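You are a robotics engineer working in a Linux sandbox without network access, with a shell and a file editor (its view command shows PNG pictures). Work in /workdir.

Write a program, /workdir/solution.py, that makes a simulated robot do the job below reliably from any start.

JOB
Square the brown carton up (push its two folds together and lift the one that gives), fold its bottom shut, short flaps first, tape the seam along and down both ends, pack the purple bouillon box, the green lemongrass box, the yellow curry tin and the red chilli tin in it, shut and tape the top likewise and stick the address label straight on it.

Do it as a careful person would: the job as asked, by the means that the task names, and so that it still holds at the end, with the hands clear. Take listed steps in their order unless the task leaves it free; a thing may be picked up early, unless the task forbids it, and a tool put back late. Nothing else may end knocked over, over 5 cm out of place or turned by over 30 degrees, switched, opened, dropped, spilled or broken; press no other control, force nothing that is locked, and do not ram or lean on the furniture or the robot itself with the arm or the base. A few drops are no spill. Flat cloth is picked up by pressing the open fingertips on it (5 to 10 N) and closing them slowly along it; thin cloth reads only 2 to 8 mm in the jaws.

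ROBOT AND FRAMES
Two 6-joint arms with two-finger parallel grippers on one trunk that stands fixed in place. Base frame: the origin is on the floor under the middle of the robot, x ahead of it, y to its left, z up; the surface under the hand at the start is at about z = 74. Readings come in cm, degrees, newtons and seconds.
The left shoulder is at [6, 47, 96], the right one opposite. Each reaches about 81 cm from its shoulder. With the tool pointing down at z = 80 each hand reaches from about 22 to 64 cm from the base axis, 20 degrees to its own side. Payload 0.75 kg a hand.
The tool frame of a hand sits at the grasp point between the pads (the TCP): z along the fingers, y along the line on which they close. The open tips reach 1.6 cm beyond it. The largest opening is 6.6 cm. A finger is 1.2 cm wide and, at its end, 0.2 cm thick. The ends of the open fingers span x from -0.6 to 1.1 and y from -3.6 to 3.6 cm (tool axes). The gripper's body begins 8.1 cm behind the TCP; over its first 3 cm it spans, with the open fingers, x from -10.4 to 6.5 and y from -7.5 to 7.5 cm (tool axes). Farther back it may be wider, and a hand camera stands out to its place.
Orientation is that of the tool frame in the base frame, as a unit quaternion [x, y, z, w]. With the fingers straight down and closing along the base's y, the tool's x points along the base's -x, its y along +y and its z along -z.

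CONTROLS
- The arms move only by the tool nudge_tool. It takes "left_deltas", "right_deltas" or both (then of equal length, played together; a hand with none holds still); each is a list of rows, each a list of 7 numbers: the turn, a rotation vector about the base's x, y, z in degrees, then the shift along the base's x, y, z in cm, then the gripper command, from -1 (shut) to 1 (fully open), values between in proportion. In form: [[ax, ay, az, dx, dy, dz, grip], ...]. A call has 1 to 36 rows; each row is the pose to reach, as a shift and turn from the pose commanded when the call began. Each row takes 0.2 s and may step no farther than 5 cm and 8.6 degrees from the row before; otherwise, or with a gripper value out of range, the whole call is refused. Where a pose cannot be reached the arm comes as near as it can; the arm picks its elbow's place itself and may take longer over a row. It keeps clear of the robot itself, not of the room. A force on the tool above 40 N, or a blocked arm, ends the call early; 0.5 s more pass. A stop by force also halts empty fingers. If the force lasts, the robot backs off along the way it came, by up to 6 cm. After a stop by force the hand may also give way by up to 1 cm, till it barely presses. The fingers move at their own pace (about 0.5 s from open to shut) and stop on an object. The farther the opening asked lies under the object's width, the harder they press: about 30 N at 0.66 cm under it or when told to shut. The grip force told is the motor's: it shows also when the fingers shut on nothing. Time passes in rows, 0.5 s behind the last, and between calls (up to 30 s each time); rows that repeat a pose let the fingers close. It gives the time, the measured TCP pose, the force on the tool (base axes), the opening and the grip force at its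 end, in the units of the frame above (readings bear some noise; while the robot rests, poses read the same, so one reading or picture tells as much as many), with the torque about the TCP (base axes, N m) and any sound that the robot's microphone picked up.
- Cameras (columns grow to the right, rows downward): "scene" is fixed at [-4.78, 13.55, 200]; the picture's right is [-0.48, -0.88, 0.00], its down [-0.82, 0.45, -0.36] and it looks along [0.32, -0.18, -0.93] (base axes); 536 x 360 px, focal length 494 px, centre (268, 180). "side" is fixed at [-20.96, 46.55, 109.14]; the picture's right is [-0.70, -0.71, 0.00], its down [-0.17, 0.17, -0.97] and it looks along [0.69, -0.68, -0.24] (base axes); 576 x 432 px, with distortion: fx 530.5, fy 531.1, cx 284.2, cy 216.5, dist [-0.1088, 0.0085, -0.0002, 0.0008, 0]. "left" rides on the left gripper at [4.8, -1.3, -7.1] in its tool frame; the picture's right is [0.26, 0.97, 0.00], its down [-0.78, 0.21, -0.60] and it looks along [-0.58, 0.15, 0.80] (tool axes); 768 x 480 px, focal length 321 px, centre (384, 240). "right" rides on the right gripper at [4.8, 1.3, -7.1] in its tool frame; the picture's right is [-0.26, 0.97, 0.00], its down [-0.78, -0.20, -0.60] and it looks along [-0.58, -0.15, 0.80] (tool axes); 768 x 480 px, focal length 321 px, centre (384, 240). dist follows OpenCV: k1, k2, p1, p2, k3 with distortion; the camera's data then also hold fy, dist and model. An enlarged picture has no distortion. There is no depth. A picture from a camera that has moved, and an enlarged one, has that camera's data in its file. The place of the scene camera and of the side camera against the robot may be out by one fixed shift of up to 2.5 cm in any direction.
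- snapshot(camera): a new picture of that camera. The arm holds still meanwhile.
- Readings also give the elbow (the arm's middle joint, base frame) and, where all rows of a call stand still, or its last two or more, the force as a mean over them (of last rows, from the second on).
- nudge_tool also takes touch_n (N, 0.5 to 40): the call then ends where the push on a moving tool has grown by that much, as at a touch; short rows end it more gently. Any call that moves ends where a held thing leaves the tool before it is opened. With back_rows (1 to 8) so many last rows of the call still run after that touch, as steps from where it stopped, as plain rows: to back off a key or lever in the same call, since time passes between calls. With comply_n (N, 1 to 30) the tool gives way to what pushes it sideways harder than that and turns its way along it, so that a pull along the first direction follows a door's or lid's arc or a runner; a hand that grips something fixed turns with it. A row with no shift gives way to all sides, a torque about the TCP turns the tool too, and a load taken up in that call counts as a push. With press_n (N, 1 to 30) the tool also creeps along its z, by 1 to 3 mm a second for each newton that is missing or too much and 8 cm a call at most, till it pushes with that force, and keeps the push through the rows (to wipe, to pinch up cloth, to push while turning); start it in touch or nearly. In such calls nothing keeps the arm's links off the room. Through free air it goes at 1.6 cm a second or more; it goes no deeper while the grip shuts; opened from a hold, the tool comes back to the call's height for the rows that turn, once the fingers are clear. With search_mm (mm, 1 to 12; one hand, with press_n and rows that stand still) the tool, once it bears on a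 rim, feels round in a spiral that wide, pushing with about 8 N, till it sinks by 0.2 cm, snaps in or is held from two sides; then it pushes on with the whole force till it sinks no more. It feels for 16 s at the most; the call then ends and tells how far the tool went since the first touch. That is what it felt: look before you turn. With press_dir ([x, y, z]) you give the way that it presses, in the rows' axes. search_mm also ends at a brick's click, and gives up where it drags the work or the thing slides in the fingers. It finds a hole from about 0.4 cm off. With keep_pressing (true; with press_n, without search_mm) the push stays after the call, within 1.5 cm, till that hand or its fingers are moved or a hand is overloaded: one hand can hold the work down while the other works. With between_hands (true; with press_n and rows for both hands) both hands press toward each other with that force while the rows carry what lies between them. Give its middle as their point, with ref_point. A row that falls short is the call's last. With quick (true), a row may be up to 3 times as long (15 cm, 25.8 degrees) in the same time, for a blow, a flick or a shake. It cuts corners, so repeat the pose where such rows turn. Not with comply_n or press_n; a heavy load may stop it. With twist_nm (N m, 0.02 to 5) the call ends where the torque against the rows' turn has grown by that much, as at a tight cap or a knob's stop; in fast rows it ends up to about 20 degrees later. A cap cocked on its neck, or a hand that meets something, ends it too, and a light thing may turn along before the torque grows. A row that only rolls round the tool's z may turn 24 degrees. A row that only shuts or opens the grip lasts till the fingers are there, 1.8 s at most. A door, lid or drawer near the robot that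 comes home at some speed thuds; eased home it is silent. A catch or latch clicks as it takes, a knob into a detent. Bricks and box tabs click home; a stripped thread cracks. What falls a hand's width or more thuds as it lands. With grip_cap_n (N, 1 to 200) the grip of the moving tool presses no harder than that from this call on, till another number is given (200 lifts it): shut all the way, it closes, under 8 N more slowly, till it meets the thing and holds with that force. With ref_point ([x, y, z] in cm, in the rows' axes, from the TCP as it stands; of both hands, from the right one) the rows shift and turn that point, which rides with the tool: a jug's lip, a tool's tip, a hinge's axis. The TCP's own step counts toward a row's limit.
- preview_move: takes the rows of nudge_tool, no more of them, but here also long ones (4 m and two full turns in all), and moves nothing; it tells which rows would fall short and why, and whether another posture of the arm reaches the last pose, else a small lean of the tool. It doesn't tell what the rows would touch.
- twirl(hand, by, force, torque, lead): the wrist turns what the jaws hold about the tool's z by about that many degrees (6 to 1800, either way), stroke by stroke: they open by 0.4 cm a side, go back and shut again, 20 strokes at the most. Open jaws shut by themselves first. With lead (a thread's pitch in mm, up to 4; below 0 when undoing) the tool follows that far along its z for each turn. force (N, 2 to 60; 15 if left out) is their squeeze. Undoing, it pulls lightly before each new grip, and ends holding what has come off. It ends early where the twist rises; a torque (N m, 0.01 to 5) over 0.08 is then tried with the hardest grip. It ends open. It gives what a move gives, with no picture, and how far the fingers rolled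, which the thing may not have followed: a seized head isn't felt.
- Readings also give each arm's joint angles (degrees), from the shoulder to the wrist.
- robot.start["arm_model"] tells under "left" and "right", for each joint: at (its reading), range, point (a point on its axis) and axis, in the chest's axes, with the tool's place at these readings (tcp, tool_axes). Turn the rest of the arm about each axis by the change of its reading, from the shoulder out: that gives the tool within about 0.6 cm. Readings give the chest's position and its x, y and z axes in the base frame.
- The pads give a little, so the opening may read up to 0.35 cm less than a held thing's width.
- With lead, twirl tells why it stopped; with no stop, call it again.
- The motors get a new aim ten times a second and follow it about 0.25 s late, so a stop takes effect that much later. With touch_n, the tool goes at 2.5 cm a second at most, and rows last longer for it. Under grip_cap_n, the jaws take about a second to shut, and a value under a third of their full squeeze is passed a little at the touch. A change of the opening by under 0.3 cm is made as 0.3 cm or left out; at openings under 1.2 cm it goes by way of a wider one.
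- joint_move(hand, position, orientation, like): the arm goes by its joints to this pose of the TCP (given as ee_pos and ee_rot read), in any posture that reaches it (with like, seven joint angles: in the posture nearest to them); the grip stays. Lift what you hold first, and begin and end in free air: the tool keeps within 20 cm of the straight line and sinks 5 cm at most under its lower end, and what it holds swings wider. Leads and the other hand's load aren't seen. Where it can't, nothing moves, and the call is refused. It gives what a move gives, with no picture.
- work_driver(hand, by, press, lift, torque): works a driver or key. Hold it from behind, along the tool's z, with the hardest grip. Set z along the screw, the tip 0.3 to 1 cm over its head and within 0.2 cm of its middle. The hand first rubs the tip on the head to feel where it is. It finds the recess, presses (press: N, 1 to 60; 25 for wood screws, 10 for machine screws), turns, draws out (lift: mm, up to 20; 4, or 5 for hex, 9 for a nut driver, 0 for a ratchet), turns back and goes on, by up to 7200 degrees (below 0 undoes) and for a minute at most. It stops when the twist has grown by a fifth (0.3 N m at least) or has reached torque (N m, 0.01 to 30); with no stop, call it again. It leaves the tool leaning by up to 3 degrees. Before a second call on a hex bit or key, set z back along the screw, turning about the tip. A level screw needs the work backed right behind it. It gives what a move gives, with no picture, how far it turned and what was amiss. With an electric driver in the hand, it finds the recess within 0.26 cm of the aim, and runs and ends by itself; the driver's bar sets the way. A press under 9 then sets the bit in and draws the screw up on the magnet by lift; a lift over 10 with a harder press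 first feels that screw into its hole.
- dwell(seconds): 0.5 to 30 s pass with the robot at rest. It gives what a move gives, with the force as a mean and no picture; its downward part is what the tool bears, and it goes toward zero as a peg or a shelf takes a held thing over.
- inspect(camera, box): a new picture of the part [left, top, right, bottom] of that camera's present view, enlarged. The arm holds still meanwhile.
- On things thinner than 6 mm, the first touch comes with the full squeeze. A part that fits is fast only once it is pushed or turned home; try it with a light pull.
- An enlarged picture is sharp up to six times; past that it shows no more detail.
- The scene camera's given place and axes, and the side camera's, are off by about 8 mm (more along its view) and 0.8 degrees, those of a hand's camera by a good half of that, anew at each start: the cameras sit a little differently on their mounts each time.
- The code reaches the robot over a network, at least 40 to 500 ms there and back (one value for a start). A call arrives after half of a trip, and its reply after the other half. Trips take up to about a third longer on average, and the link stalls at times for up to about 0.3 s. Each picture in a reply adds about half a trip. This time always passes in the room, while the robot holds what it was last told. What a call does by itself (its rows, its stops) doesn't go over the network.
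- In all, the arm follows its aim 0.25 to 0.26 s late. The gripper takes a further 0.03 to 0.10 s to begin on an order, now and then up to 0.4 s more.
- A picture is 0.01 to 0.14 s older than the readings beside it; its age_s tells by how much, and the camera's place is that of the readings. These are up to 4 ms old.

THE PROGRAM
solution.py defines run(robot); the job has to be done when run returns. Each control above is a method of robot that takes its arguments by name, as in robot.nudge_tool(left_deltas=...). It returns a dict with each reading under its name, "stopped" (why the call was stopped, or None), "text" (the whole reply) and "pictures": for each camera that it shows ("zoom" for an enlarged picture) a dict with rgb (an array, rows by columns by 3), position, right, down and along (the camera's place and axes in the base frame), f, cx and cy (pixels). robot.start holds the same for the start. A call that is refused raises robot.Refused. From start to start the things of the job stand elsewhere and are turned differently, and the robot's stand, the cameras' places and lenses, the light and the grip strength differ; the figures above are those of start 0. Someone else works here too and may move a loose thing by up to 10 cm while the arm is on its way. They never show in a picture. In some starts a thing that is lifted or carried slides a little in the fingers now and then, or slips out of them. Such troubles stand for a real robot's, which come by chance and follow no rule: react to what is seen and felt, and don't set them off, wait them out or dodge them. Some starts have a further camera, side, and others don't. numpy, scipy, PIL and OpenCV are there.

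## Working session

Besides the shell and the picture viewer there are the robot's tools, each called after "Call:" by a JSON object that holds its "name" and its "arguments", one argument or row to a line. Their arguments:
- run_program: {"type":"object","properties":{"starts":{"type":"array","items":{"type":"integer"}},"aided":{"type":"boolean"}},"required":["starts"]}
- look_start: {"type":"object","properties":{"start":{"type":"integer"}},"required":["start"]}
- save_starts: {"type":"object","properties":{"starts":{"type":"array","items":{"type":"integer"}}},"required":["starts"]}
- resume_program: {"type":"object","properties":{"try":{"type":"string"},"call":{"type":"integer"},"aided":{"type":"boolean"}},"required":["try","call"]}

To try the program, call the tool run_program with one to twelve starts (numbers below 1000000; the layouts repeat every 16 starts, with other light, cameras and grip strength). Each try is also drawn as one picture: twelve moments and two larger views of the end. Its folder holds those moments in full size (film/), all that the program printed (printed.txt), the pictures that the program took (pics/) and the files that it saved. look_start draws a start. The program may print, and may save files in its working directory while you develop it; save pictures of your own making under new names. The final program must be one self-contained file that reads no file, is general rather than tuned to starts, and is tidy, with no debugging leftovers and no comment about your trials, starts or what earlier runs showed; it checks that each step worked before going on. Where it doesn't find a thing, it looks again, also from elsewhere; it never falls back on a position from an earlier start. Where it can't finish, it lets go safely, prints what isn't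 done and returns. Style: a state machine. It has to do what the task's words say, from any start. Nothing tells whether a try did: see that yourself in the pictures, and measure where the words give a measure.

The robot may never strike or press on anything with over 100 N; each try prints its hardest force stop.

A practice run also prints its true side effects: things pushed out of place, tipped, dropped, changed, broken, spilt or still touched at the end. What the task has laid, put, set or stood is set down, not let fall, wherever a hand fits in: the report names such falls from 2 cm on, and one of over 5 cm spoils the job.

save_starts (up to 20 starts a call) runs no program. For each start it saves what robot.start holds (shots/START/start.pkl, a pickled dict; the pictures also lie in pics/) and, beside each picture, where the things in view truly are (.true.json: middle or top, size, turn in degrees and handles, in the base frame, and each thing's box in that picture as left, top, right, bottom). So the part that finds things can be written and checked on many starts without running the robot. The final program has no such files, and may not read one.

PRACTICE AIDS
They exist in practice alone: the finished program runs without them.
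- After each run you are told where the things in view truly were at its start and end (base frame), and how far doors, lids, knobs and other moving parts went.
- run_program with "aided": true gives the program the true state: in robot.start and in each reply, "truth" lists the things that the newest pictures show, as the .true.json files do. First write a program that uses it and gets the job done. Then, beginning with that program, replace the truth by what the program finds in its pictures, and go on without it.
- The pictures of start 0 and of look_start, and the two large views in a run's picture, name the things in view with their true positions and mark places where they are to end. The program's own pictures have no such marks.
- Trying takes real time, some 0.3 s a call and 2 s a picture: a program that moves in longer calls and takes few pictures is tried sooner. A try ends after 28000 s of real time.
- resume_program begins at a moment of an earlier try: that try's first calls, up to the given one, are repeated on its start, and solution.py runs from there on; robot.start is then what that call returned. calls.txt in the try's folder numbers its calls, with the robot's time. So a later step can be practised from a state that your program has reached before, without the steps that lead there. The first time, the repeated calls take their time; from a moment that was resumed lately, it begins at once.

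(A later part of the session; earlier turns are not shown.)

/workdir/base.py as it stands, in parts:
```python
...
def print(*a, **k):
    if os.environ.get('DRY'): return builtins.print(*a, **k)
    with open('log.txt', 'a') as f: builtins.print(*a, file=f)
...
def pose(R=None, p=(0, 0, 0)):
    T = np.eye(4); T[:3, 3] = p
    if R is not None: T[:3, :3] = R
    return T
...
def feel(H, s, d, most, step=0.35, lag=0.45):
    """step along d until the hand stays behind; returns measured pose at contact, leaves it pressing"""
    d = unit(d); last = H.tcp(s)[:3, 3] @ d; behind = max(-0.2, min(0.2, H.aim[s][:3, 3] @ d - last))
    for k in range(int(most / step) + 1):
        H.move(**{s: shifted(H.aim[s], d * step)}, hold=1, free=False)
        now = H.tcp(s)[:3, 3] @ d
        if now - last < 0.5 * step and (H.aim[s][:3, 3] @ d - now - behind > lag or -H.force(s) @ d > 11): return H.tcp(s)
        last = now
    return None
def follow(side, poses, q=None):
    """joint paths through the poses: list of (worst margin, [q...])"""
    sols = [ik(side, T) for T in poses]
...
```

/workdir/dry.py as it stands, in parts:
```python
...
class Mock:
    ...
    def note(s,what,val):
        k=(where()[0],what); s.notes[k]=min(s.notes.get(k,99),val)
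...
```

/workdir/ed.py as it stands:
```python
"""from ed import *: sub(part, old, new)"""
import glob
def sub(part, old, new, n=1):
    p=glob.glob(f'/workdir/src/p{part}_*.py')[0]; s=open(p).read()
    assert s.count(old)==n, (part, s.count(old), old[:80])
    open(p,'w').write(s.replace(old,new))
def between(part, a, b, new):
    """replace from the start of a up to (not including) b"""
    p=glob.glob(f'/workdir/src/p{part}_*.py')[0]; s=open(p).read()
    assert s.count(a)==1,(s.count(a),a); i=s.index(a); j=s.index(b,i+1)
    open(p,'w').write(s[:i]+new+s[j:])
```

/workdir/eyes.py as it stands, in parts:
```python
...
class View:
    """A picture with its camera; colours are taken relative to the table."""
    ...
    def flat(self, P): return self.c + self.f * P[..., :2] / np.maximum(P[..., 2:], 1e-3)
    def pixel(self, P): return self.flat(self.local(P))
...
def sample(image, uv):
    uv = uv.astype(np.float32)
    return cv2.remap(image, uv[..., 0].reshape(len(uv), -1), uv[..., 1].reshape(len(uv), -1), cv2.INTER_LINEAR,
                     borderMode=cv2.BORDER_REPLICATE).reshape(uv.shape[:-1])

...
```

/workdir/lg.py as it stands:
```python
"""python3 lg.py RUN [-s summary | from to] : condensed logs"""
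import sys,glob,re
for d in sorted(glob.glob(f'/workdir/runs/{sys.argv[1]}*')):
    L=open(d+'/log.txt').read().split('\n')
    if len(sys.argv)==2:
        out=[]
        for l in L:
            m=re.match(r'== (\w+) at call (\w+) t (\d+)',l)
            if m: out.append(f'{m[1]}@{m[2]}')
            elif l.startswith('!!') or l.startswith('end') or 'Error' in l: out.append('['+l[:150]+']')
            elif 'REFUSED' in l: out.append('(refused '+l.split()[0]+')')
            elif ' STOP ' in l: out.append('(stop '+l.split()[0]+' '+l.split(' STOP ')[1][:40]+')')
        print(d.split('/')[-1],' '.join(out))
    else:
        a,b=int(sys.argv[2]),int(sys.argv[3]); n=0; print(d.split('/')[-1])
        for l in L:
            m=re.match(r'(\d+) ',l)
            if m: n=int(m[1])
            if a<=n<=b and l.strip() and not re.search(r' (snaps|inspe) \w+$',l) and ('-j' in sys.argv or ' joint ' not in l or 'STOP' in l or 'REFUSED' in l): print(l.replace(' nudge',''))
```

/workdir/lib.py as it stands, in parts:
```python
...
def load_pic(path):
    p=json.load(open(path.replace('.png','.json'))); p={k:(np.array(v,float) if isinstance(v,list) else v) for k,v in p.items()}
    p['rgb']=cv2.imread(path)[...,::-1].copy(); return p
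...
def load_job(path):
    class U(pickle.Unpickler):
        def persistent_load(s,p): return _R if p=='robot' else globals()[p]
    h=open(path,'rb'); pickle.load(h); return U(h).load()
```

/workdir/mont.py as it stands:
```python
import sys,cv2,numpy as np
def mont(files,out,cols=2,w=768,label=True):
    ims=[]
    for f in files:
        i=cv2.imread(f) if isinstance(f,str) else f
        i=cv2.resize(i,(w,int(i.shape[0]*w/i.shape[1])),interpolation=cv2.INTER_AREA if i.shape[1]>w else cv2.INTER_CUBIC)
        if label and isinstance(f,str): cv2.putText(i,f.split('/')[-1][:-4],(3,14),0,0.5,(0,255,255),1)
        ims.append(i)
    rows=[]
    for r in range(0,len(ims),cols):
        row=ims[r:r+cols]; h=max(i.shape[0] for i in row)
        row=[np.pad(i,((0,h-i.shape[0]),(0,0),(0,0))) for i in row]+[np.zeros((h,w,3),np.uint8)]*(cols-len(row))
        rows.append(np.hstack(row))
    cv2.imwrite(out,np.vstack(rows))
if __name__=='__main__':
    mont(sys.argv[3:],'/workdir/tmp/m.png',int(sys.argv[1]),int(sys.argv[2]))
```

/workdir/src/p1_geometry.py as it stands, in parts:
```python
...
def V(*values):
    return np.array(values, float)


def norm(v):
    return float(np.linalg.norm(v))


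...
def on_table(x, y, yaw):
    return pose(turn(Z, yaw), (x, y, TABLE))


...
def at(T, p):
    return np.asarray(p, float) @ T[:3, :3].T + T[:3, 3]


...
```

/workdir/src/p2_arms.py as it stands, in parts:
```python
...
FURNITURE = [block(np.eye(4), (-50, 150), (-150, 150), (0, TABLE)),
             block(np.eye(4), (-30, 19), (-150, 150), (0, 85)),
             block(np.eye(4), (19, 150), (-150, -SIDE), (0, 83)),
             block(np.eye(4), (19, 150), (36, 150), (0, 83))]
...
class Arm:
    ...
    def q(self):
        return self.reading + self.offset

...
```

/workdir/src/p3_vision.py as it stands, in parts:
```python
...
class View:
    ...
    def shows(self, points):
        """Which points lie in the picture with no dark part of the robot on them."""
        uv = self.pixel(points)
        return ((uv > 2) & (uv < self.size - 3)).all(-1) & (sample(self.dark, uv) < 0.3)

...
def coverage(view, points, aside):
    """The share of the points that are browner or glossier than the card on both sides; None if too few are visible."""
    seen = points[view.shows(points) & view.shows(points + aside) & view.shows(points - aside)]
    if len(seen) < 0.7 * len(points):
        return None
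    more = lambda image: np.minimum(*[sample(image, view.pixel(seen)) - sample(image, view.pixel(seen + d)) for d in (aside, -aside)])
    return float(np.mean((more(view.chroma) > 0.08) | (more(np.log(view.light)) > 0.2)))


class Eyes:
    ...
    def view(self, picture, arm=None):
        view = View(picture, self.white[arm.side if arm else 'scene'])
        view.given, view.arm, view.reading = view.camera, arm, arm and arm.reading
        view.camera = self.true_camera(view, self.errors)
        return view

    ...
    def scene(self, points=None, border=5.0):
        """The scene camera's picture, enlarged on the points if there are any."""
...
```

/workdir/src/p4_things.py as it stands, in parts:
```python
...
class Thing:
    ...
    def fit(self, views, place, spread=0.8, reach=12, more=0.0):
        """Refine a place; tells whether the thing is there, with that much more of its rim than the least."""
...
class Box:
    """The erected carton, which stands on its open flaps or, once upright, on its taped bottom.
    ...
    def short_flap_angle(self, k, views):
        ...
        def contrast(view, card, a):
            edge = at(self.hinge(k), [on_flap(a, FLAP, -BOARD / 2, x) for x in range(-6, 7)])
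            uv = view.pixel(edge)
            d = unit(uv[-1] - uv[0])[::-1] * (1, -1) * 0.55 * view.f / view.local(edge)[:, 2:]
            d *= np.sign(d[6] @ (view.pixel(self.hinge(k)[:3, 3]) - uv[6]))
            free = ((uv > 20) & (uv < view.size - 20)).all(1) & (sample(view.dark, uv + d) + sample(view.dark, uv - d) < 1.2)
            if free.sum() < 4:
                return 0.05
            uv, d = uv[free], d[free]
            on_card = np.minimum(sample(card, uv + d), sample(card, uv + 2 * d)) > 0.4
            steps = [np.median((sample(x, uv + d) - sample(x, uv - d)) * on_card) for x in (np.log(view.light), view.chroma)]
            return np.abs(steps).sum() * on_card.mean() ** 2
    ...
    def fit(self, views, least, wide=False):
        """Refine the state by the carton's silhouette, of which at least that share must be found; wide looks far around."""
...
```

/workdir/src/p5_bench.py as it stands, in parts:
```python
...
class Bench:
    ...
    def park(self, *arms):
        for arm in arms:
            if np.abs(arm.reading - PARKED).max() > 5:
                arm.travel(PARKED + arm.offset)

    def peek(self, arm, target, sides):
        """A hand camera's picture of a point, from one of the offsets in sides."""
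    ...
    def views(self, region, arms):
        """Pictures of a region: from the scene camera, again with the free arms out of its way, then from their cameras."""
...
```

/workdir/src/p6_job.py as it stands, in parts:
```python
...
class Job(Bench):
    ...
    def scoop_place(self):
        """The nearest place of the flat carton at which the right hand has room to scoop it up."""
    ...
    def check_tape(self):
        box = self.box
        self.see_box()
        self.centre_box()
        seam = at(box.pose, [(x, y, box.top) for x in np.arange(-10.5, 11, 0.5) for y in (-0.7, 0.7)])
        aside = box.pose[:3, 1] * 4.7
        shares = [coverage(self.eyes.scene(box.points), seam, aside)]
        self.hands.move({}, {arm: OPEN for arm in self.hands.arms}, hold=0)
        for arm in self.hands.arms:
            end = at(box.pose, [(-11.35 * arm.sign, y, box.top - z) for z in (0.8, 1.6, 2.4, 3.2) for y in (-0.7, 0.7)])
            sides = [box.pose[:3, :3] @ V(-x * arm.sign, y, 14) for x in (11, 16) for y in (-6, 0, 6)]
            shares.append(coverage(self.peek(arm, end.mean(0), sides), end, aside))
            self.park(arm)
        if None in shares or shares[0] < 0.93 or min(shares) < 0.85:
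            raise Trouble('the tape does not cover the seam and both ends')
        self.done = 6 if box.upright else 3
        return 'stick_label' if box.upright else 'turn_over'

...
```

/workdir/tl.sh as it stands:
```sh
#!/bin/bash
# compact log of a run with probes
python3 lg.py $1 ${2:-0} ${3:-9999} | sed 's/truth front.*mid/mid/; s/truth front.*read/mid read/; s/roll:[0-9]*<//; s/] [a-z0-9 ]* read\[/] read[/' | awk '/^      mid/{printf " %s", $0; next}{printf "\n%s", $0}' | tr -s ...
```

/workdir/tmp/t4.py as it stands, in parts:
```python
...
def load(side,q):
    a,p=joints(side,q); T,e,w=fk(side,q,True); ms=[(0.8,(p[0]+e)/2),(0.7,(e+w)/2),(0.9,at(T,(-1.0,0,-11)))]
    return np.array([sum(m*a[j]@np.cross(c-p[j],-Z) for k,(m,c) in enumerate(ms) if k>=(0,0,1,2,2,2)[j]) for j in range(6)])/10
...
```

View /workdir/tmp/m.png

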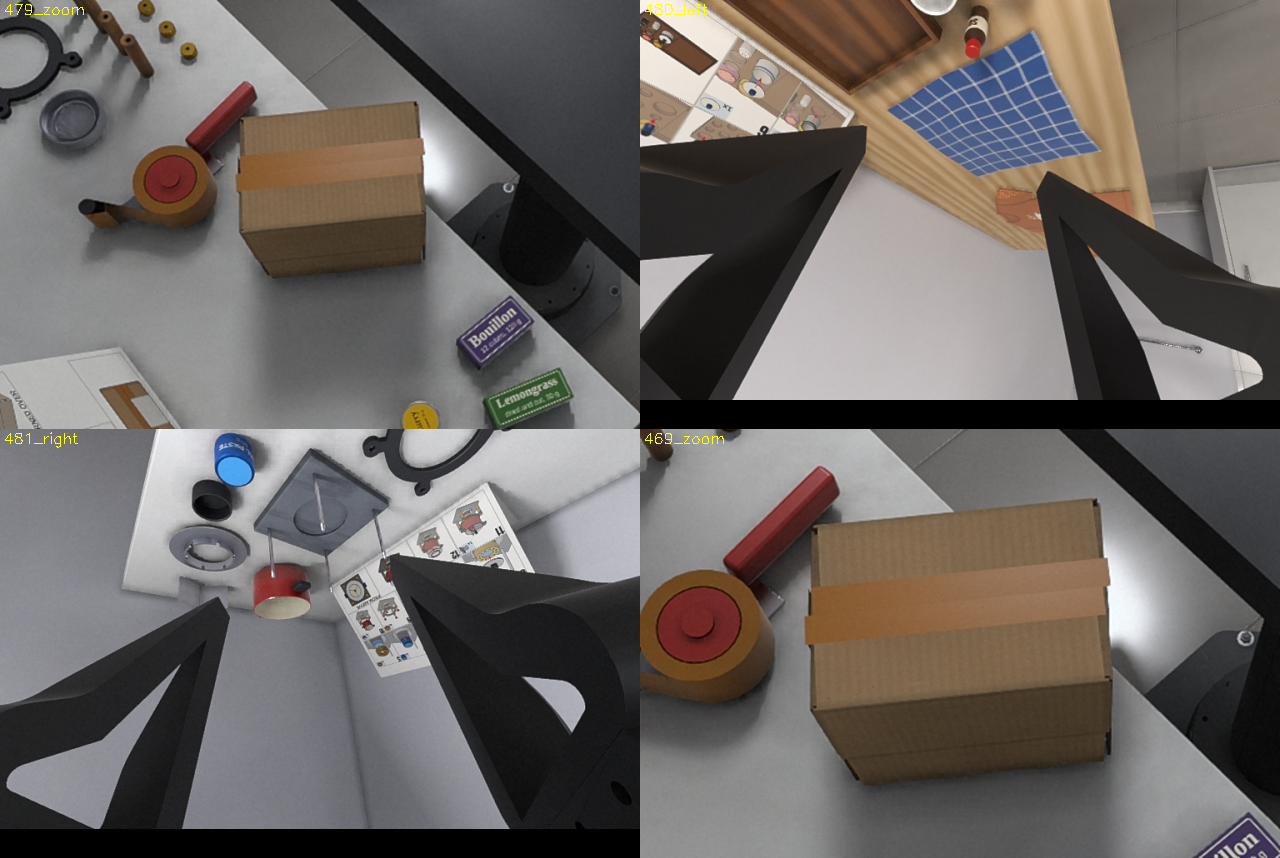

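```bash
cd /workdir && cat devhook.py | head -120; du -sh runs; ls -la runs/137_start104/box_424.pkl; ls runs/13[0-4]*/box_*.pkl | wc -l; ls runs/12[0-9]*/box_*.pkl | wc -l
```

```text
# ---- development hook (not part of the final program)
import sys as _sys, os as _os, pickle as _pk, glob as _glob, re as _re, traceback as _tb, time as _time, builtins as _bi
np.set_printoptions(precision=1, suppress=True, linewidth=220)
_log = open('log.txt', 'w', buffering=1)
def LOG(*a): _bi.print(*a, file=_log)
def print(*a): LOG('!!', *a); _bi.print(*a)
def _where():
    f, out = _sys._getframe(1), []
    while f:
        s = f.f_locals.get('self')
        if isinstance(s, Bench) and f.f_code.co_name not in ('run', 'g', '<lambda>', '<listcomp>', '<dictcomp>', '<genexpr>'): out.append(f'{f.f_code.co_name}:{f.f_lineno}')
        f = f.f_back
    return '<'.join(out[:1] + out[1:][-1:])
def _drawn(view, solids, colour):
    im = np.ascontiguousarray(view.rgb[..., ::-1]); S = view.local(np.array(solids))
    for uv, W in view.outlines(S).values(): cv2.polylines(im, [np.round(np.clip(uv, -1e5, 1e5) * 8).astype(np.int32)], True, (255, 200, 0), 1, cv2.LINE_AA, 3)
    r = view.rim(S)
    if r:
        st = np.maximum(r[4], .9); f, g, h = find_edges(view.tint(colour), view.hidden(colour), r[2], r[3] * st[:, None], 5); hit = g & (np.abs(f * st / r[4]) < 3)
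        for p, a, b in zip(r[2], hit, h):
            if a or not b: cv2.circle(im, tuple(np.round(p).astype(int).tolist()), 2, (0, 255, 0) if a else (0, 0, 255), -1)
    return im
class _Tap:
    def __init__(s, robot): s.robot, s.start, s.Refused, s.n, s.job, s.truth, s.move, s.t, s.fits = robot, robot.start, robot.Refused, 0, None, {}, None, 0, 0
    def __getattr__(s, name):
        def call(**k):
            s.n += 1
            try: r = getattr(s.robot, name)(**k)
            except s.Refused as e: LOG(s.n, _where(), name, 'REFUSED', str(e)[:200]); s.n -= 1; raise
            s.t = r.get('time_s', s.t)
            if 'right_moment' in r: s.last = r
            if 'truth' in r: s.truth = {t['name']: t for t in r['truth']}
            line = f"{s.n} {s.t:.0f}s {_where()} {name[:5]}"
            if name in ('nudge_tool', 'joint_move', 'dwell'):
                s.move = s.n, r['time_s'], r['right_ee_pos']
                for a in s.job.hands.arms:
                    if a.side + '_deltas' in k or k.get('hand') == a.side:
                        a.read(r)
                        line += f" {a.side[0].upper()}{len(k.get(a.side + '_deltas', []))} tip{a.tip} " + (f"lag{a.lag} a{gap(a.goal, a.pose)[1]:.0f} F{a.force.round()} w{a.width:.2f}" + (f" M{(s.job.box.pose[:3, :3].T @ a.moment).round()}" if ('tape' in _where() or 'exper' in _where()) and a.side == 'right' else '') if name != 'joint_move' else f'q{a.q.round()}')
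                text = r['text']; extra = _re.findall(r'(?:heard|sound)[^\n]*', text) + [l for l in text.split('\n') if 'short' in l]
                line += ''.join(' | ' + x[:200] for x in extra) + (f" STOP {r['stopped']}" if r['stopped'] else '')
            else: line += ' ' + k.get('camera', '')
            LOG(_re.sub(r'\[ +', '[', _re.sub(r' +', ' ', line)).replace('. ', ' ').replace('.]', ']'))
            if name == 'nudge_tool' and _where().split('<')[-1].split(':')[0] in DEV.get('probe', ()):
                cv2.imwrite(f'f{s.n:03d}_probe.jpg', s.inspect(camera='scene', box=[160, 70, 428, 250])['pictures']['zoom']['rgb'][..., ::-1]); LOG('      ' + _true_box() + ''.join(_roller(v) for n, v in s.truth.items() if n == 'red tape gun' and 'tape' in _where()))
                if DEV.get('gunpics') and 'right_deltas' in k and 'red tape gun' in s.truth:
                    j, tr = s.job, dict(s.truth); v = j.eyes.hand(j.right)
                    _pk.dump(dict(png=cv2.imencode('.png', v.rgb)[1], f=v.f, centre=v.centre, camera=v.camera, white=j.eyes.white['right'], tool=j.right.pose, grip=j.gun_grip, B=_tap.B, box=j.box.pose @ pose(p=Z * j.box.top), gun=tr['red tape gun'], w=j.right.width, where=_where()), open(f'gun_{s.n:03d}.pkl', 'wb'))
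            return r
        return call
def _roller(v):
    j, t = _tap.job, _tap.truth; B = j.box.pose @ pose(p=Z * j.box.top)
    out = f" read{at(inv(B), at(j.right.pose @ inv(j.gun_grip), ROLLER))} G{_tap.last.get('right_grip_force')}"
    if 'brown carton' in t and 'brown carton back wall' in t:
        a, b = V(*t['brown carton']['centre']), V(*t['brown carton back wall']['centre']); m = (a + b) / 2
        yaw = t['brown carton']['yaw']; yaw += 180 * (abs(wrap(yaw - j.box.state[2])) > 90)
        _tap.B = pose(turn(Z, yaw), V(m[0], m[1], TABLE + j.box.top))
    else: _tap.B = B
    if not v.get('handles'): out += f" centre{at(inv(_tap.B), v['centre'])} model{at(inv(B), at(j.right.pose @ inv(j.gun_grip), 0 * X))}"
    if v.get('handles'):
        c, h = at(inv(_tap.B), v['centre']), at(inv(_tap.B), v['handles'][0]); d = unit(c - h); n = unit(np.cross(d, np.cross(-Y, d)))
        x = turn(n, -np.degrees(np.arctan2(1.8, 9.35))) @ d
        G = inv(B) @ j.right.pose @ inv(j.gun_grip)
        out += f" true{c + x * ROLLER[0] + np.cross(n, x) * ROLLER[1]} lean {np.degrees(np.arctan2(x[0], -x[2])):.0f} read {np.degrees(np.arctan2(G[0, 0], -G[2, 0])):.0f}"
    return out
def _true_box():
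    t = _tap.truth
    if 'brown carton' not in t: return ''
    c = t['brown carton']; out = f"truth front{V(*c['centre'])} yaw {c['yaw']} tilt {c['tilt']}"
    if 'brown carton back wall' in t: out += f" mid{(V(*c['centre']) + t['brown carton back wall']['centre']) / 2}"
    return out + ' ' + ' '.join(n.split()[2][0] + f"{v['now']:.0f}" for n, v in sorted(t.items()) if n.startswith('brown carton ') and 'now' in v and ('top' if _tap.job.box and _tap.job.box.upright else 'bottom') in n) + ''.join(f" sq{v['now']:.0f}" for n, v in t.items() if n == 'brown carton left wall')
_fit = Fit.__init__
def _fit2(self, views, colour, model, *a, **k):
    _fit(self, views, colour, model, *a, **k); _tap.fits += 1; tag = f'{_tap.n:03d}_{_tap.fits:03d}'
    line = f'    fit {tag} {colour} share {self.share:.2f} n {self.count}'
    if len(self.x) < 20:
        line += f' x{self.x} sd {np.sqrt(np.trace(self.cov[:2, :2])):.2f}'
        T = _tap.truth
        if colour == 'tape': S = model(self.x); line += f' roll {S[0].mean(0)} roller {S[1].mean(0)}'
        if colour == 'card': line += '\n      ' + _true_box()
        for n, v in T.items():
            if colour != 'card' and (n.startswith(colour) and 'gun' not in n or colour in ('red', 'tape') and n == 'red tape gun' or colour == 'paper' and 'label' in n) and 'centre' in v: line += f" | {n.split()[-1]} {v['centre']} {v.get('yaw')} t{v.get('tilt')}"
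    LOG(_re.sub(r'\[ +', '[', _re.sub(r'(?<=\S) +', ' ', line)))
    if len(self.x) < 20 or self.share < 0.8:
        for i, v in enumerate(views): cv2.imwrite(f'f{tag}_{i}.jpg', _drawn(v, model(self.x), colour), [cv2.IMWRITE_JPEG_QUALITY, 80])
Fit.__init__ = _fit2
_bfit = Box.fit
def _bfit2(self, views, *a, **k):
    before = self.state.copy(); r = _bfit(self, views, *a, **k)
    if _tap.truth:
        _pk.dump(dict(where=_where(), before=before, state=self.state, upright=self.upright, ok=r, truth=_tap.truth, q=[a.q for a in _tap.job.hands.arms], w=[a.width for a in _tap.job.hands.arms],
                  views=[dict(png=cv2.imencode('.png', v.rgb)[1], f=v.f, centre=v.centre, camera=v.camera, name=v.arm.side if v.arm else 'scene', white=_tap.job.eyes.white[v.arm.side if v.arm else 'scene']) for v in views]), open(f'box_{_tap.n:03d}.pkl', 'wb'))
    return r
Box.fit = _bfit2
_cov = coverage
def coverage(view, points, aside):
    r = _cov(view, points, aside); im = np.ascontiguousarray(view.rgb[..., ::-1]); LOG('    coverage', r)
    for p in view.pixel(points): cv2.circle(im, tuple(np.round(np.clip(p, -1e4, 1e4)).astype(int).tolist()), 1, (255, 0, 0), -1)
    cv2.imwrite(f'f{_tap.n:03d}_cov.jpg', im); return r
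class _P(_pk.Pickler):
    def persistent_id(s, o): return 'robot' if o is _tap else o.__name__ if isinstance(o, type) and globals().get(o.__name__) is o else None
class _U(_pk.Unpickler):
    def persistent_load(s, p): return _tap if p == 'robot' else globals()[p]
class _Stop(Exception): pass
def _state(name, f):
    def g(self):
        LOG(f'== {name} at call {_tap.move and _tap.move[0]} t {_tap.t:.0f} cpu {_time.process_time():.0f}')
        if _tap.move:
            with open(f'job_{_tap.move[1]:.1f}_{name}.pkl', 'wb') as h:
                _pk.dump((_tap.move, name), h); o = self.eyes.overview; keep = dict(o.__dict__)
                for k in ('rgb', 'light', 'hue', 'chroma', 'dark'): o.__dict__.pop(k, None)
                _P(h).dump(self); o.__dict__.update(keep)
        if name == DEV.get('stop') or (name, self.done) == DEV.get('stop'): raise _Stop
        try: return f(self)
        except Trouble:
            LOG('   ', ' '.join(f'{x.name}:{x.lineno}' for x in _tb.extract_tb(_sys.exc_info()[2])[1:])); self.troubled = getattr(self, 'troubled', 0) + 1
            for cam in ('scene', 'left', 'right') if DEV.get('shots', 1) else ():
                cv2.imwrite(f'f{_tap.n + 1:03d}_trouble_{cam}.jpg', (self.eyes.scene(grid((25, 60), (-35, 5), (80, 80))) if cam == 'scene' else self.eyes.hand(getattr(self, cam))).rgb[..., ::-1])
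3.2G	runs
-rw-r--r-- 1 agent agent 245590 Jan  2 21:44 runs/137_start104/box_424.pkl
629
641
```

```bash
cd /workdir && cat > tmp/cv.py <<'EOF'
from lib import *
j=load_job('runs/137_start104/job_617.0_check_tape.pkl'); box=j.box
v=j.eyes.view(load_pic('runs/137_start104/pics/469_zoom.png'))
print(box.fit([v],0.6), box.state[:4])
seam = at(box.pose, [(x, y, box.top) for x in np.arange(-10.5, 11, 1) for y in (0.7,)])
aside = box.pose[:3, 1] * 4.7
more = lambda image: np.minimum(*[sample(image, v.pixel(seam)) - sample(image, v.pixel(seam + d)) for d in (aside, -aside)])
print('chroma',more(v.chroma)); print('light',more(np.log(v.light))); print('hue',more(-v.hue))
print('red',more(v.chroma*np.cos(np.radians(v.hue))))
for side,f in (('left','473_left'),('right','477_right')):
    arm=getattr(j,side); p=load_pic(f'runs/137_start104/pics/{f}.png'); print(p.keys())
EOF
PYTHONPATH=.:$PYTHONPATH python3 tmp/cv.py; python3 mont.py 2 640 runs/137_start104/pics/473_left.png runs/137_start104/pics/477_right.png
```

```text
True [ 40.97 -12.64 -35.9   87.13]
chroma [ 0.02  0.01 -0.   -0.01  0.    0.    0.02  0.02  0.04  0.04  0.07  0.1   0.13  0.15  0.19  0.21  0.22  0.26  0.3   0.32  0.33  0.38]
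light [ 0.18  0.16  0.15  0.19  0.15  0.14  0.12  0.14  0.11  0.14  0.08  0.05  0.02  0.01 -0.04 -0.02 -0.05 -0.08 -0.08 -0.09 -0.1  -0.12]
hue [ 8.73 10.44  7.99  9.36 10.41 10.34  7.34  7.81  8.92  9.12  6.32  5.33  4.82  5.59  3.46  3.04  1.65 -0.67 -0.3  -2.24 -2.11 -2.33]
red [0.06 0.06 0.04 0.04 0.05 0.05 0.05 0.05 0.07 0.07 0.08 0.1  0.11 0.12 0.14 0.14 0.14 0.15 0.17 0.17 0.18 0.19]
dict_keys(['position', 'right', 'down', 'along', 'f', 'cx', 'cy', 'age_s', 'rgb'])
dict_keys(['position', 'right', 'down', 'along', 'f', 'cx', 'cy', 'age_s', 'rgb'])
```

```bash
cd /workdir && cat > tmp/cv2.py <<'EOF'
from lib import *
import collections
out=collections.defaultdict(list)
for f in sorted(glob.glob('runs/1[23]*/box_*.pkl')):
    d=pickle.load(open(f,'rb')); w=d['where'].split('<')[-1].split(':')[0]
    if w not in ('check_tape','long_flaps','hold_shut') or not d['ok'] or min(d['state'][4:8])<85: continue
    p=d['views'][0]
    if p['name']!='scene': continue
    C=p['camera']; v=View(dict(rgb=cv2.imdecode(p['png'],1),f=p['f'],cx=p['centre'][0]+.5,cy=p['centre'][1]+.5,right=C[:3,0],down=C[:3,1],along=C[:3,2],position=C[:3,3]),p['white'])
    box=Box(d['state'][:3],90,d['upright']); box.state=d['state']
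    seam = at(box.pose, [(x, y, box.top) for x in np.arange(-10.5, 11, 0.5) for y in (-0.7, 0.7)]); aside = box.pose[:3, 1] * 4.7
    seen = seam[v.shows(seam) & v.shows(seam + aside) & v.shows(seam - aside)]
    if len(seen)<10: continue
    more = lambda image: np.minimum(*[sample(image, v.pixel(seen)) - sample(image, v.pixel(seen + d)) for d in (aside, -aside)])
    out[w=='check_tape'].append((f,more(v.chroma),more(np.log(v.light)),more(-v.hue)))
pickle.dump(dict(out),open('tmp/cov.pkl','wb'))
tests=dict(old=lambda c,l,h:(c>.08)|(l>.2), a=lambda c,l,h:(c+np.maximum(l,0)>.08)|(l>.2), b=lambda c,l,h:(c+np.maximum(l,0)>.08)|(l>.12), c=lambda c,l,h:(np.maximum(c,0)+np.maximum(l,0)>.08))
for k,t in tests.items():
    print(k,'taped',len(out[True]),np.sort([t(*x[1:]).mean() for x in out[True]])[:8],'bare',len(out[False]),np.sort([t(*x[1:]).mean() for x in out[False]])[-8:])
print(np.sort([np.percentile(np.maximum(c,0)+np.maximum(l,0),5) for f,c,l,h in out[True]])[:20])
print(np.sort([np.percentile(np.maximum(c,0)+np.maximum(l,0),50) for f,c,l,h in out[False]])[-20:])
EOF
PYTHONPATH=.:$PYTHONPATH python3 tmp/cv2.py; grep -h coverage runs/1[23]*/log.txt | awk '{print substr($2,1,4)}' | sort | uniq -c
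```

```text
      1 0.5
      1 0.52
      1 0.55
      1 0.56
    137 1.0Traceback (most recent call last):
  File "/workdir/tmp/cv2.py", line 1, in <module>
    from lib import *
  File "/workdir/lib.py", line 3, in <module>
    for _f in sorted(glob.glob('/workdir/src/p*.py')): exec(compile(open(_f).read(),_f,'exec'),globals())
                                                       ~~~~^^^^^^^^^^^^^^^^^^^^^^^^^^^^^^^^^^^^^^^^^^^^^^
  File "/workdir/src/p1_geometry.py", line 9, in <module>
    import cv2
  File "/workdir/tmp/cv2.py", line 9, in <module>
    C=p['camera']; v=View(dict(rgb=cv2.imdecode(p['png'],1),f=p['f'],cx=p['centre'][0]+.5,cy=p['centre'][1]+.5,right=C[:3,0],down=C[:3,1],along=C[:3,2],position=C[:3,3]),p['white'])
                     ^^^^
NameError: name 'View' is not defined
```

```bash
cd /workdir && mv tmp/cv2.py tmp/covstat.py; rm -rf tmp/__pycache__; PYTHONPATH=.:$PYTHONPATH python3 tmp/covstat.py; grep -H coverage runs/1[23]*/log.txt | grep -v ' 1.0'
```

```text
old taped 47 [0.51 0.57 0.57 1.   1.   1.   1.   1.  ] bare 159 [0.44 0.45 0.51 0.53 0.55 0.71 0.74 1.  ]
a taped 47 [1. 1. 1. 1. 1. 1. 1. 1.] bare 159 [0.44 0.45 0.51 0.99 1.   1.   1.   1.  ]
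b taped 47 [1. 1. 1. 1. 1. 1. 1. 1.] bare 159 [0.44 0.45 0.51 0.99 1.   1.   1.   1.  ]
c taped 47 [1. 1. 1. 1. 1. 1. 1. 1.] bare 159 [0.44 0.45 0.51 0.99 1.   1.   1.   1.  ]
[0.14 0.14 0.14 0.4  0.4  0.41 0.41 0.42 0.42 0.42 0.43 0.43 0.43 0.43 0.44 0.44 0.45 0.45 0.47 0.48]
[0.06 0.06 0.06 0.06 0.06 0.06 0.06 0.06 0.06 0.06 0.06 0.06 0.07 0.07 0.08 0.17 0.17 0.19 0.2  0.58]
runs/133_start78/log.txt:    coverage 0.5
runs/137_start104/log.txt:    coverage 0.5697674418604651
runs/137_start104/log.txt:    coverage 0.5581395348837209
runs/137_start104/log.txt:    coverage 0.5232558139534884
```

```bash
cd /workdir && python3 - <<'EOF'
from ed import *
sub(3,'''    """The share of the points that are browner or glossier than the card on both sides; None if too few are visible."""''','''    """The share of the points that are browner or glossier than the card on both sides; 0 if too few are visible."""''')
sub(3,'''        return None
    more = lambda image: np.minimum(*[sample(image, view.pixel(seen)) - sample(image, view.pixel(seen + d)) for d in (aside, -aside)])
    return float(np.mean((more(view.chroma) > 0.08) | (more(np.log(view.light)) > 0.2)))''','''        return 0.0
    more = lambda image: np.minimum(*[sample(image, view.pixel(seen)) - sample(image, view.pixel(seen + d)) for d in (aside, -aside)])
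    return float(np.mean(more(view.chroma).clip(0) + more(np.log(view.light)).clip(0) > 0.09))''')
sub(6,'''        shares = [coverage(self.eyes.scene(box.points), seam, aside)]
''','''        views, ends = [self.eyes.scene(box.points)], []
''')
sub(6,'''            shares.append(coverage(self.peek(arm, end.mean(0), sides), end, aside))
            self.park(arm)
        if None in shares or shares[0] < 0.93 or min(shares) < 0.85:''','''            views.append(self.peek(arm, end.mean(0), sides))
            ends.append(coverage(views[-1], end, aside))
            self.park(arm)
        if max(coverage(view, seam, aside) for view in views) < 0.93 or min(ends) < 0.85:''')
EOF
ls runs/137_start106/job_*make_room*; ./tl.sh 137_start106 62 114 190; sed -n 60,232p runs/136_start106/calls.txt | tr '\n' ';' | cut -c1-1500
```

```text
runs/137_start106/job_110.8_make_room.pkl
runs/137_start106/job_141.1_make_room.pkl
runs/137_start106/job_87.2_make_room.pkl

137_start106
== take_stock at call 62 t 87 cpu 4
 fit 064_020 card share 0.95 n 335 x[32.2 -17.4 -61.4] sd 0.03
 truth front[32.7 -17. 74.2] yaw -61.0 tilt 0 
 fit 066_021 purple share 0.77 n 60 x[27.5 5.9 142.7] sd 0.05 | box [28.0, 6.3, 75.6] -37.0 t0
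 fit 067_022 green share 0.89 n 73 x[30. 16.2 3.3] sd 0.05 | box [30.4, 16.5, 75.7] 3.0 t0 | pot [26.2, 52.2, 75.8] -90.0 t0
 fit 068_023 yellow share 0.89 n 49 x[50.2 1.2 0. ] sd 0.07 | tin [50.6, 1.6, 75.9] 10.0 t0
 fit 069_024 red share 0.93 n 54 x[39.3 4. -0. ] sd 0.07 | tin [39.7, 4.4, 75.8] 39.0 t0 | gun [39.1, -51.2, 76.9] 9.0 t0
 fit 070_025 paper share 1.00 n 92 x[56.7 13.1 2. ] sd 0.05 | label [57.0, 13.5, 81.5] -88.0 t0
 fit 072_026 red share 0.89 n 120 x[38.4 -51.4 8.9] sd 0.05 | tin [39.7, 4.4, 75.8] 39.0 t0 | gun [39.1, -51.2, 76.9] 9.0 t0
== make_room at call 62 t 87 cpu 5
 fit 074_027 card share 0.95 n 338 x[32.2 -17.4 -61.4] sd 0.03
 truth front[32.7 -17. 74.2] yaw -61.0 tilt 0 
 fit 075_028 purple share 0.78 n 61 x[27.5 5.9 142.7] sd 0.05 | box [28.0, 6.3, 75.6] -37.0 t0
 fit 076_029 green share 0.88 n 72 x[30. 16.2 3.4] sd 0.05 | box [30.4, 16.5, 75.7] 3.0 t0 | pot [26.2, 52.2, 75.8] -90.0 t0
 fit 077_030 yellow share 0.87 n 48 x[50.2 1.2 0. ] sd 0.07 | tin [50.6, 1.6, 75.9] 10.0 t0
 fit 078_031 red share 0.86 n 51 x[39.3 4. -0. ] sd 0.07 | tin [39.7, 4.4, 75.8] 39.0 t0 | gun [39.1, -51.2, 76.9] 9.0 t0
79 97s make_room:1467 R1 tip[32 -69.1 103.9] lag[0 0 -0] a0 F[3 -3 2] w6.60
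 fit 081_032 card share 0.87 n 96 x[32.4 -17.3 -61.6] sd 0.09 mid[36.3 -23.6 74.7] b0 f0 l0 r-0 sq2
82 101s make_room:1470 R3 tip[35.6 -24.3 75.7] lag[0.3 0.4 0.3] a1 F[1 0 4] w6.60
83 102s make_room:1471 R2 tip[35.7 -24.2 75.6] lag[0.2 0.4 0 ] a1 F[-6 -5 11] w6.60
84 104s make_room:1471 R2 tip[35.9 -24.1 75.6] lag[0.1 0.2 -0.3] a0 F[-10 -8 22] w6.60
85 107s make_room:1473 R14 tip[46.6 -21.6 75.7] lag[-0.3 -0.8 -0.7] a1 F[-11 -4 16] w6.60
86 108s make_room:1474 R4 tip[46.6 -22.5 81.5] lag[-0.3 0.1 0.5] a0 F[-0 1 -5] w6.60
 fit 089_033 card share 0.94 n 323 x[45.2 -14. -80. ] sd 0.03
 truth front[45.7 -13.7 74.2] yaw -80.0 tilt 0 
== make_room at call 87 t 111 cpu 8
 fit 091_034 card share 0.94 n 321 x[45.2 -14. -80. ] sd 0.03
 truth front[45.7 -13.7 74.2] yaw -80.0 tilt 0 
 fit 092_035 purple share 0.78 n 61 x[27.5 5.9 142.7] sd 0.05 | box [28.0, 6.3, 75.6] -37.0 t0
 fit 093_036 green share 0.89 n 73 x[30. 16.2 3.3] sd 0.05 | box [30.4, 16.5, 75.7] 3.0 t0 | pot [26.2, 52.2, 75.8] -90.0 t0
 fit 094_037 yellow share 0.89 n 48 x[50.9 1.9 0. ] sd 0.07 | tin [51.3, 2.3, 75.9] 18.0 t0
 fit 095_038 red share 0.93 n 54 x[39.3 4. -0. ] sd 0.07 | tin [39.7, 4.4, 75.8] 39.0 t0 | gun [39.1, -51.2, 76.9] 9.0 t0
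96 116s take:1185<make_room:1459 R1 tip[32.2 -69.3 104.4] lag[0.1 -0.1 0.1] a0 F[-0 1 -4] w6.60
99 120s take:1187<make_room:1459 R2 tip[50.8 2 79.5] lag[0 -0.1 0.3] a0 F[-5 -4 2] w6.60
 fit 100_039 yellow share 0.76 n 35 x[50.8 2.2 0. ] sd 0.09 | tin [51.3, 2.3, 75.9] 18.0 t0
101 122s take:1190<make_room:1459 R2 tip[50.7 2.2 79.4] lag[0.1 -0 -0.1] a0 F[-3 -2 2] w6.60
102 123s take:1191<make_room:1459 R2 tip[50.7 2.2 79.1] lag[0.2 0 0.1] a0 F[-11 -9 2] w6.60
103 124s take:1191<make_room:1459 R2 tip[50.8 2.3 79.2] lag[0.2 -0.1 0.1] a0 F[-10 -10 2] w6.60
104 126s take:1195<make_room:1459 R4 tip[50.7 2 76.3] lag[0.3 0.1 0.5] a1 F[-6 -4 3] w6.60
105 127s take:1195<make_room:1459 R2 tip[50.6 2.1 75.5] lag[0.3 0.1 0.2] a1 F[-7 -7 2] w6.60
106 129s take:1198<make_room:1459 R4 tip[50.8 2.2 75.7] lag[0.1 -0.1 0.1] a0 F[-2 -3 4] w5.04
107 130s take:1206<make_room:1459 R4 tip[50.7 2.1 81 ] lag[0.2 0 0.8] a1 F[9 8 -5] w5.04
109 134s set_down:1222<make_room:1459 R6 tip[47 4.6 75.6] lag[-0 -0.1 -0.3] a0 F[-7 -10 5] w5.04
110 136s release:1215<make_room:1459 R2 tip[47 4.6 75.3] lag[0 -0.1 0 ] a0 F[-5 -8 3] w6.04
111 137s set_down:1226<make_room:1459 R4 tip[47 4.6 82.4] lag[0 -0.1 -0.1] a0 F[0 -0 -5] w6.04
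== make_room at call 113 t 141 cpu 10

60 83.3 s dwell;61 83.5 s snapshot;62 86.7 s joint_move;63 86.9 s snapshot;64 87.3 s inspect;65 87.6 s snapshot;66 88.0 s inspect;67 88.5 s inspect;68 88.8 s inspect;69 89.2 s inspect;70 89.5 s inspect;71 89.8 s snapshot;72 90.2 s inspect;73 90.5 s snapshot;74 90.9 s inspect;75 91.3 s inspect;76 91.6 s inspect;77 92.0 s inspect;78 92.3 s inspect;79 95.8 s nudge_tool;80 98.2 s joint_move;81 98.5 s snapshot;82 99.9 s nudge_tool;83 101.0 s nudge_tool;84 104.5 s nudge_tool;85 106.1 s nudge_tool;86 108.4 s joint_move;87 108.6 s snapshot;88 109.0 s inspect;89 110.3 s nudge_tool;90 111.4 s nudge_tool;91 111.6 s snapshot;92 112.0 s inspect;93 112.4 s inspect;94 112.8 s inspect;95 113.1 s inspect;96 113.5 s inspect;97 118.3 s nudge_tool;98 120.1 s joint_move;99 122.1 s joint_move;100 123.3 s joint_move;101 124.4 s nudge_tool;102 124.7 s snapshot;103 125.9 s nudge_tool;104 127.0 s nudge_tool;105 128.2 s nudge_tool;106 129.7 s nudge_tool;107 131.0 s nudge_tool;108 133.1 s nudge_tool;109 134.7 s nudge_tool;110 136.1 s joint_move;111 137.5 s joint_move;112 139.4 s nudge_tool;113 141.4 s nudge_tool;114 142.9 s nudge_tool;115 145.1 s joint_move;116 146.5 s joint_move;117 146.8 s snapshot;118 147.2 s inspect;119 147.6 s inspect;120 147.9 s inspect;121 148.3 s inspect;122 148.6 s inspect;123 150.2 s nudge_tool;124 152.5 s joint_move;125 152.7 s snapshot;126 154.2 s nudge_tool;127 155.3 s nudge_tool;128 156.4 s nudge_tool;129 157.6 s nudge_tool;130 160.3 s nudge_tool;131 161.8 s nudge_tool;132
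```

```bash
cd /workdir && cat > tmp/sp.py <<'EOF'
from lib import *
j=load_job('runs/137_start106/job_141.1_make_room.pkl')
j.goods[2].place=V(47.6,7.4,0); j.note(j.goods[2])
print(FURNITURE[1:], j.edge)
for p in [(32.2,-17.4,-61.4),(45.2,-14,-80),(45.2,-14,-78),(45,-14,-76),(44,-14,-78),(44,-13.5,-74),(44.6,-13.5,-73),(45,-13,-73),(43,-14,-72)]:
    j.flat.place=V(*p); j.note(j.flat); t=time.time()
    try: q=j.scoop_place()[0]; print(p,q,'mid move',(at(on_table(*q),7.5*X)-at(j.flat.pose,7.5*X))[:2],round(time.time()-t,1))
    except Trouble as e: print(p,e)
EOF
PYTHONPATH=.:$PYTHONPATH python3 tmp/sp.py; grep -n "def feel" -A24 src/p2_arms.py; sed -n 132,232p runs/136_start106/calls.txt | awk '{printf "%s %s %s;", $1,$2,substr($4,1,3)}'
```

```text
[(array([[  1. ,   0. ,   0. ,   5.5],
       [  0. ,   1. ,   0. ,   0. ],
       [  0. ,   0. ,   1. , -42.5],
       [  0. ,   0. ,   0. ,   1. ]]), array([ 24.5, 150. ,  42.5]), 0.0), (array([[  1. ,   0. ,   0. , -84.5],
       [  0. ,   1. ,   0. , 103. ],
       [  0. ,   0. ,   1. , -41.5],
       [  0. ,   0. ,   0. ,   1. ]]), array([65.5, 47. , 41.5]), 0.0), (array([[  1. ,   0. ,   0. , -84.5],
       [  0. ,   1. ,   0. , -93. ],
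       [  0. ,   0. ,   1. , -41.5],
       [  0. ,   0. ,   0. ,   1. ]]), array([65.5, 57. , 41.5]), 0.0)] 16.007459912020025
(32.2, -17.4, -61.4) [ 44.65 -12.17 -77.4 ] mid move [10.5  4.5] 1.8
(45.2, -14, -80) [ 45.2 -14.  -80. ] mid move [0. 0.] 0.0
(45.2, -14, -78) [ 45.2 -14.  -78. ] mid move [0. 0.] 0.0
(45, -14, -76) [ 45. -14. -76.] mid move [0. 0.] 0.0
(44, -14, -78) [ 44. -14. -78.] mid move [0. 0.] 0.0
(44, -13.5, -74) [ 44.51 -13.37 -78.  ] mid move [0. 0.] 0.0
(44.6, -13.5, -73) [ 45.62 -13.26 -81.  ] mid move [0. 0.] 0.1
(45, -13, -73) [ 46.02 -12.76 -81.  ] mid move [0. 0.] 0.1
(43, -14, -72) [ 44.02 -13.75 -80.  ] mid move [0. 0.] 0.1
179:    def feel(self, d, most, step=0.35):
180-        """Step along d until the hand stays behind; gives its pose at the touch."""
181-        behind = np.clip(self.lag @ d, -0.2, 0.2)
182-        for _ in range(int(most / step) + 1):
183-            last = self.pose[:3, 3]
184-            self.shift(d * step, loaded=True)
185-            if (self.pose[:3, 3] - last) @ d < step / 2 and (self.lag @ d - behind > 0.45 or -self.force @ d > 11):
186-                return self.pose
187-        raise Trouble('felt nothing where a surface should be')
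188-
189-    def swing(self, q, splits=2):
190-        """Go to a posture by the joints, in shorter legs if the robot refuses; tells whether it got there."""
191-        T, like = self.forward(q - self.offset), np.insert(q - self.offset, 2, 0)
192-        try:
193-            reply = self.hands.call('joint_move', hand=self.side, position=T[:3, 3].tolist(), like=like.tolist(),
194-                                    orientation=Rotation.from_matrix(T[:3, :3]).as_quat().tolist())
195-        except self.hands.robot.Refused:
196-            return splits > 0 and all(self.swing(x, splits - 1) for x in ((self.q + q) / 2, q))
197-        self.resume()
198-        self.doubt[:, 0, 0] += (0.02, 0.4, 0.2)
199-        if reply['stopped']:
200-            raise Trouble(reply['stopped'])
201-        self.command = T
202-        return True
203-
132 164.2 joi;133 164.4 sna;134 164.8 ins;135 165.1 sna;136 165.6 ins;137 165.9 ins;138 166.2 ins;139 166.6 ins;140 166.9 ins;141 168.2 nud;142 170.6 joi;143 170.8 sna;144 172.2 nud;145 173.4 nud;146 174.5 nud;147 177.2 nud;148 178.8 nud;149 181.2 joi;150 181.5 sna;151 181.9 ins;152 183.2 nud;153 184.3 nud;154 184.5 sna;155 184.9 ins;156 185.3 ins;157 185.6 ins;158 186.0 ins;159 186.3 ins;160 187.7 nud;161 190.0 joi;162 190.2 sna;163 191.7 nud;164 192.8 nud;165 193.9 nud;166 195.1 nud;167 197.8 nud;168 199.3 nud;169 201.7 joi;170 201.9 sna;171 202.3 ins;172 203.5 nud;173 204.7 nud;174 204.9 sna;175 205.3 ins;176 205.7 ins;177 206.1 ins;178 206.4 ins;179 206.7 ins;180 208.0 nud;181 210.3 joi;182 210.6 sna;183 212.0 nud;184 213.2 nud;185 214.3 nud;186 216.2 nud;187 217.7 nud;188 220.0 joi;189 220.3 sna;190 220.7 ins;191 222.0 nud;192 223.1 nud;193 223.3 sna;194 223.7 ins;195 224.1 ins;196 224.4 ins;197 224.8 ins;198 225.1 ins;199 226.3 nud;200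 228.7 joi;201 228.9 sna;202 230.3 nud;203 231.5 nud;204 232.6 nud;205 233.7 nud;206 235.6 nud;207 237.1 nud;208 239.4 joi;209 239.7 sna;210 240.1 ins;211 240.4 sna;212 240.8 ins;213 241.2 ins;214 241.6 ins;215 241.9 ins;216 242.2 ins;217 243.5 nud;218 245.8 joi;219 246.0 sna;220 247.5 nud;221 248.6 nud;222 249.7 nud;223 250.8 nud;224 252.8 nud;225 254.3 nud;226 256.6 joi;227 256.8 sna;228 257.2 ins;229 258.5 nud;230 259.6 nud;231 260.7 nud;232 261.9 nud;
```

```bash
cd /workdir && cat > tmp/sp2.py <<'EOF'
from lib import *
for run in sorted(glob.glob('runs/12[6-9]*')+glob.glob('runs/13[0-7]*')):
    fs=sorted(glob.glob(run+'/job_*_make_room.pkl'),key=lambda f:float(f.split('job_')[1].split('_')[0]))
    try: js=[load_job(f) for f in fs]
    except Exception as e: continue
    for a,b in zip(js,js[1:]):
        if norm(a.flat.place-b.flat.place)<0.5: continue
        try: q=a.scoop_place()[0]
        except Exception as e: print(run,repr(e)[:50]); break
        mid=lambda p: at(on_table(*p),7.5*X)[:2]; p=a.flat.place
        print(run[5:],'plan',mid(q)-mid(p),round(q[2]-p[2]),'got',(mid(b.flat.place)-mid(p)).round(1),round(b.flat.place[2]-p[2],1))
EOF
PYTHONPATH=.:$PYTHONPATH python3 tmp/sp2.py
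```

```text
129_start74 plan [10.5  1.5] -24 got [9.9 2.7] -19.0
129_start75 plan [7.5 3. ] -4 got [7.3 3.6] -4.7
129_start80 plan [6. 0.] 4 got [5.7 0.9] 4.5
129_start81 plan [15.   1.5] 4 got [14.9  2.4] 4.0
129_start82 plan [6. 0.] 0 got [5.8 0.7] 1.0
129_start83 plan [9. 0.] 0 got [8.4 1.5] 1.9
129_start84 plan [6. 0.] 0 got [5.4 1.2] 1.1
129_start85 plan [7.5 1.5] 0 got [7.1 2.4] 1.0
129_start86 plan [13.5 -1.5] 12 got [11.9  0.1] 12.6
129_start87 plan [0. 3.] 0 got [0.7 1.7] -0.8
129_start87 plan [0.  1.5] 0 got [0.5 0.9] -0.7
131_start87 plan [0. 3.] 0 got [0.6 2.3] -0.4
131_start87 plan [0. 0.] 0 got [2.5 1.3] 5.1
runs/133_start76 AttributeError("'Gun' object has no attribute 'res
runs/133_start77 AttributeError("'Gun' object has no attribute 'res
runs/133_start78 AttributeError("'Gun' object has no attribute 'res
runs/133_start80 AttributeError("'Gun' object has no attribute 'res
runs/133_start91 AttributeError("'Gun' object has no attribute 'res
134_start64 plan [6. 0.] 0 got [6.  1.2] 1.4
134_start65 plan [16.5  3. ] 0 got [16.   3.8] 8.9
134_start66 plan [6. 0.] 0 got [5.7 0.7] 0.8
134_start67 plan [9. 0.] 0 got [8.  1.1] 1.7
134_start68 plan [7.5 0. ] 0 got [7.1 1.4] 1.7
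134_start69 plan [7.5 1.5] 0 got [7.1 2.3] 0.4
134_start70 plan [13.5 -1.5] 12 got [11.9  0.3] 12.4
134_start77 plan [3.  7.5] 0 got [3.9 6.6] 0.0
134_start80 plan [6. 0.] 4 got [5.6 0.9] 4.8
135_start70 plan [13.5 -1.5] 12 got [11.9  0. ] 12.0
137_start106 plan [10.5  1.5] -24 got [10.7  2.5] -18.5
```

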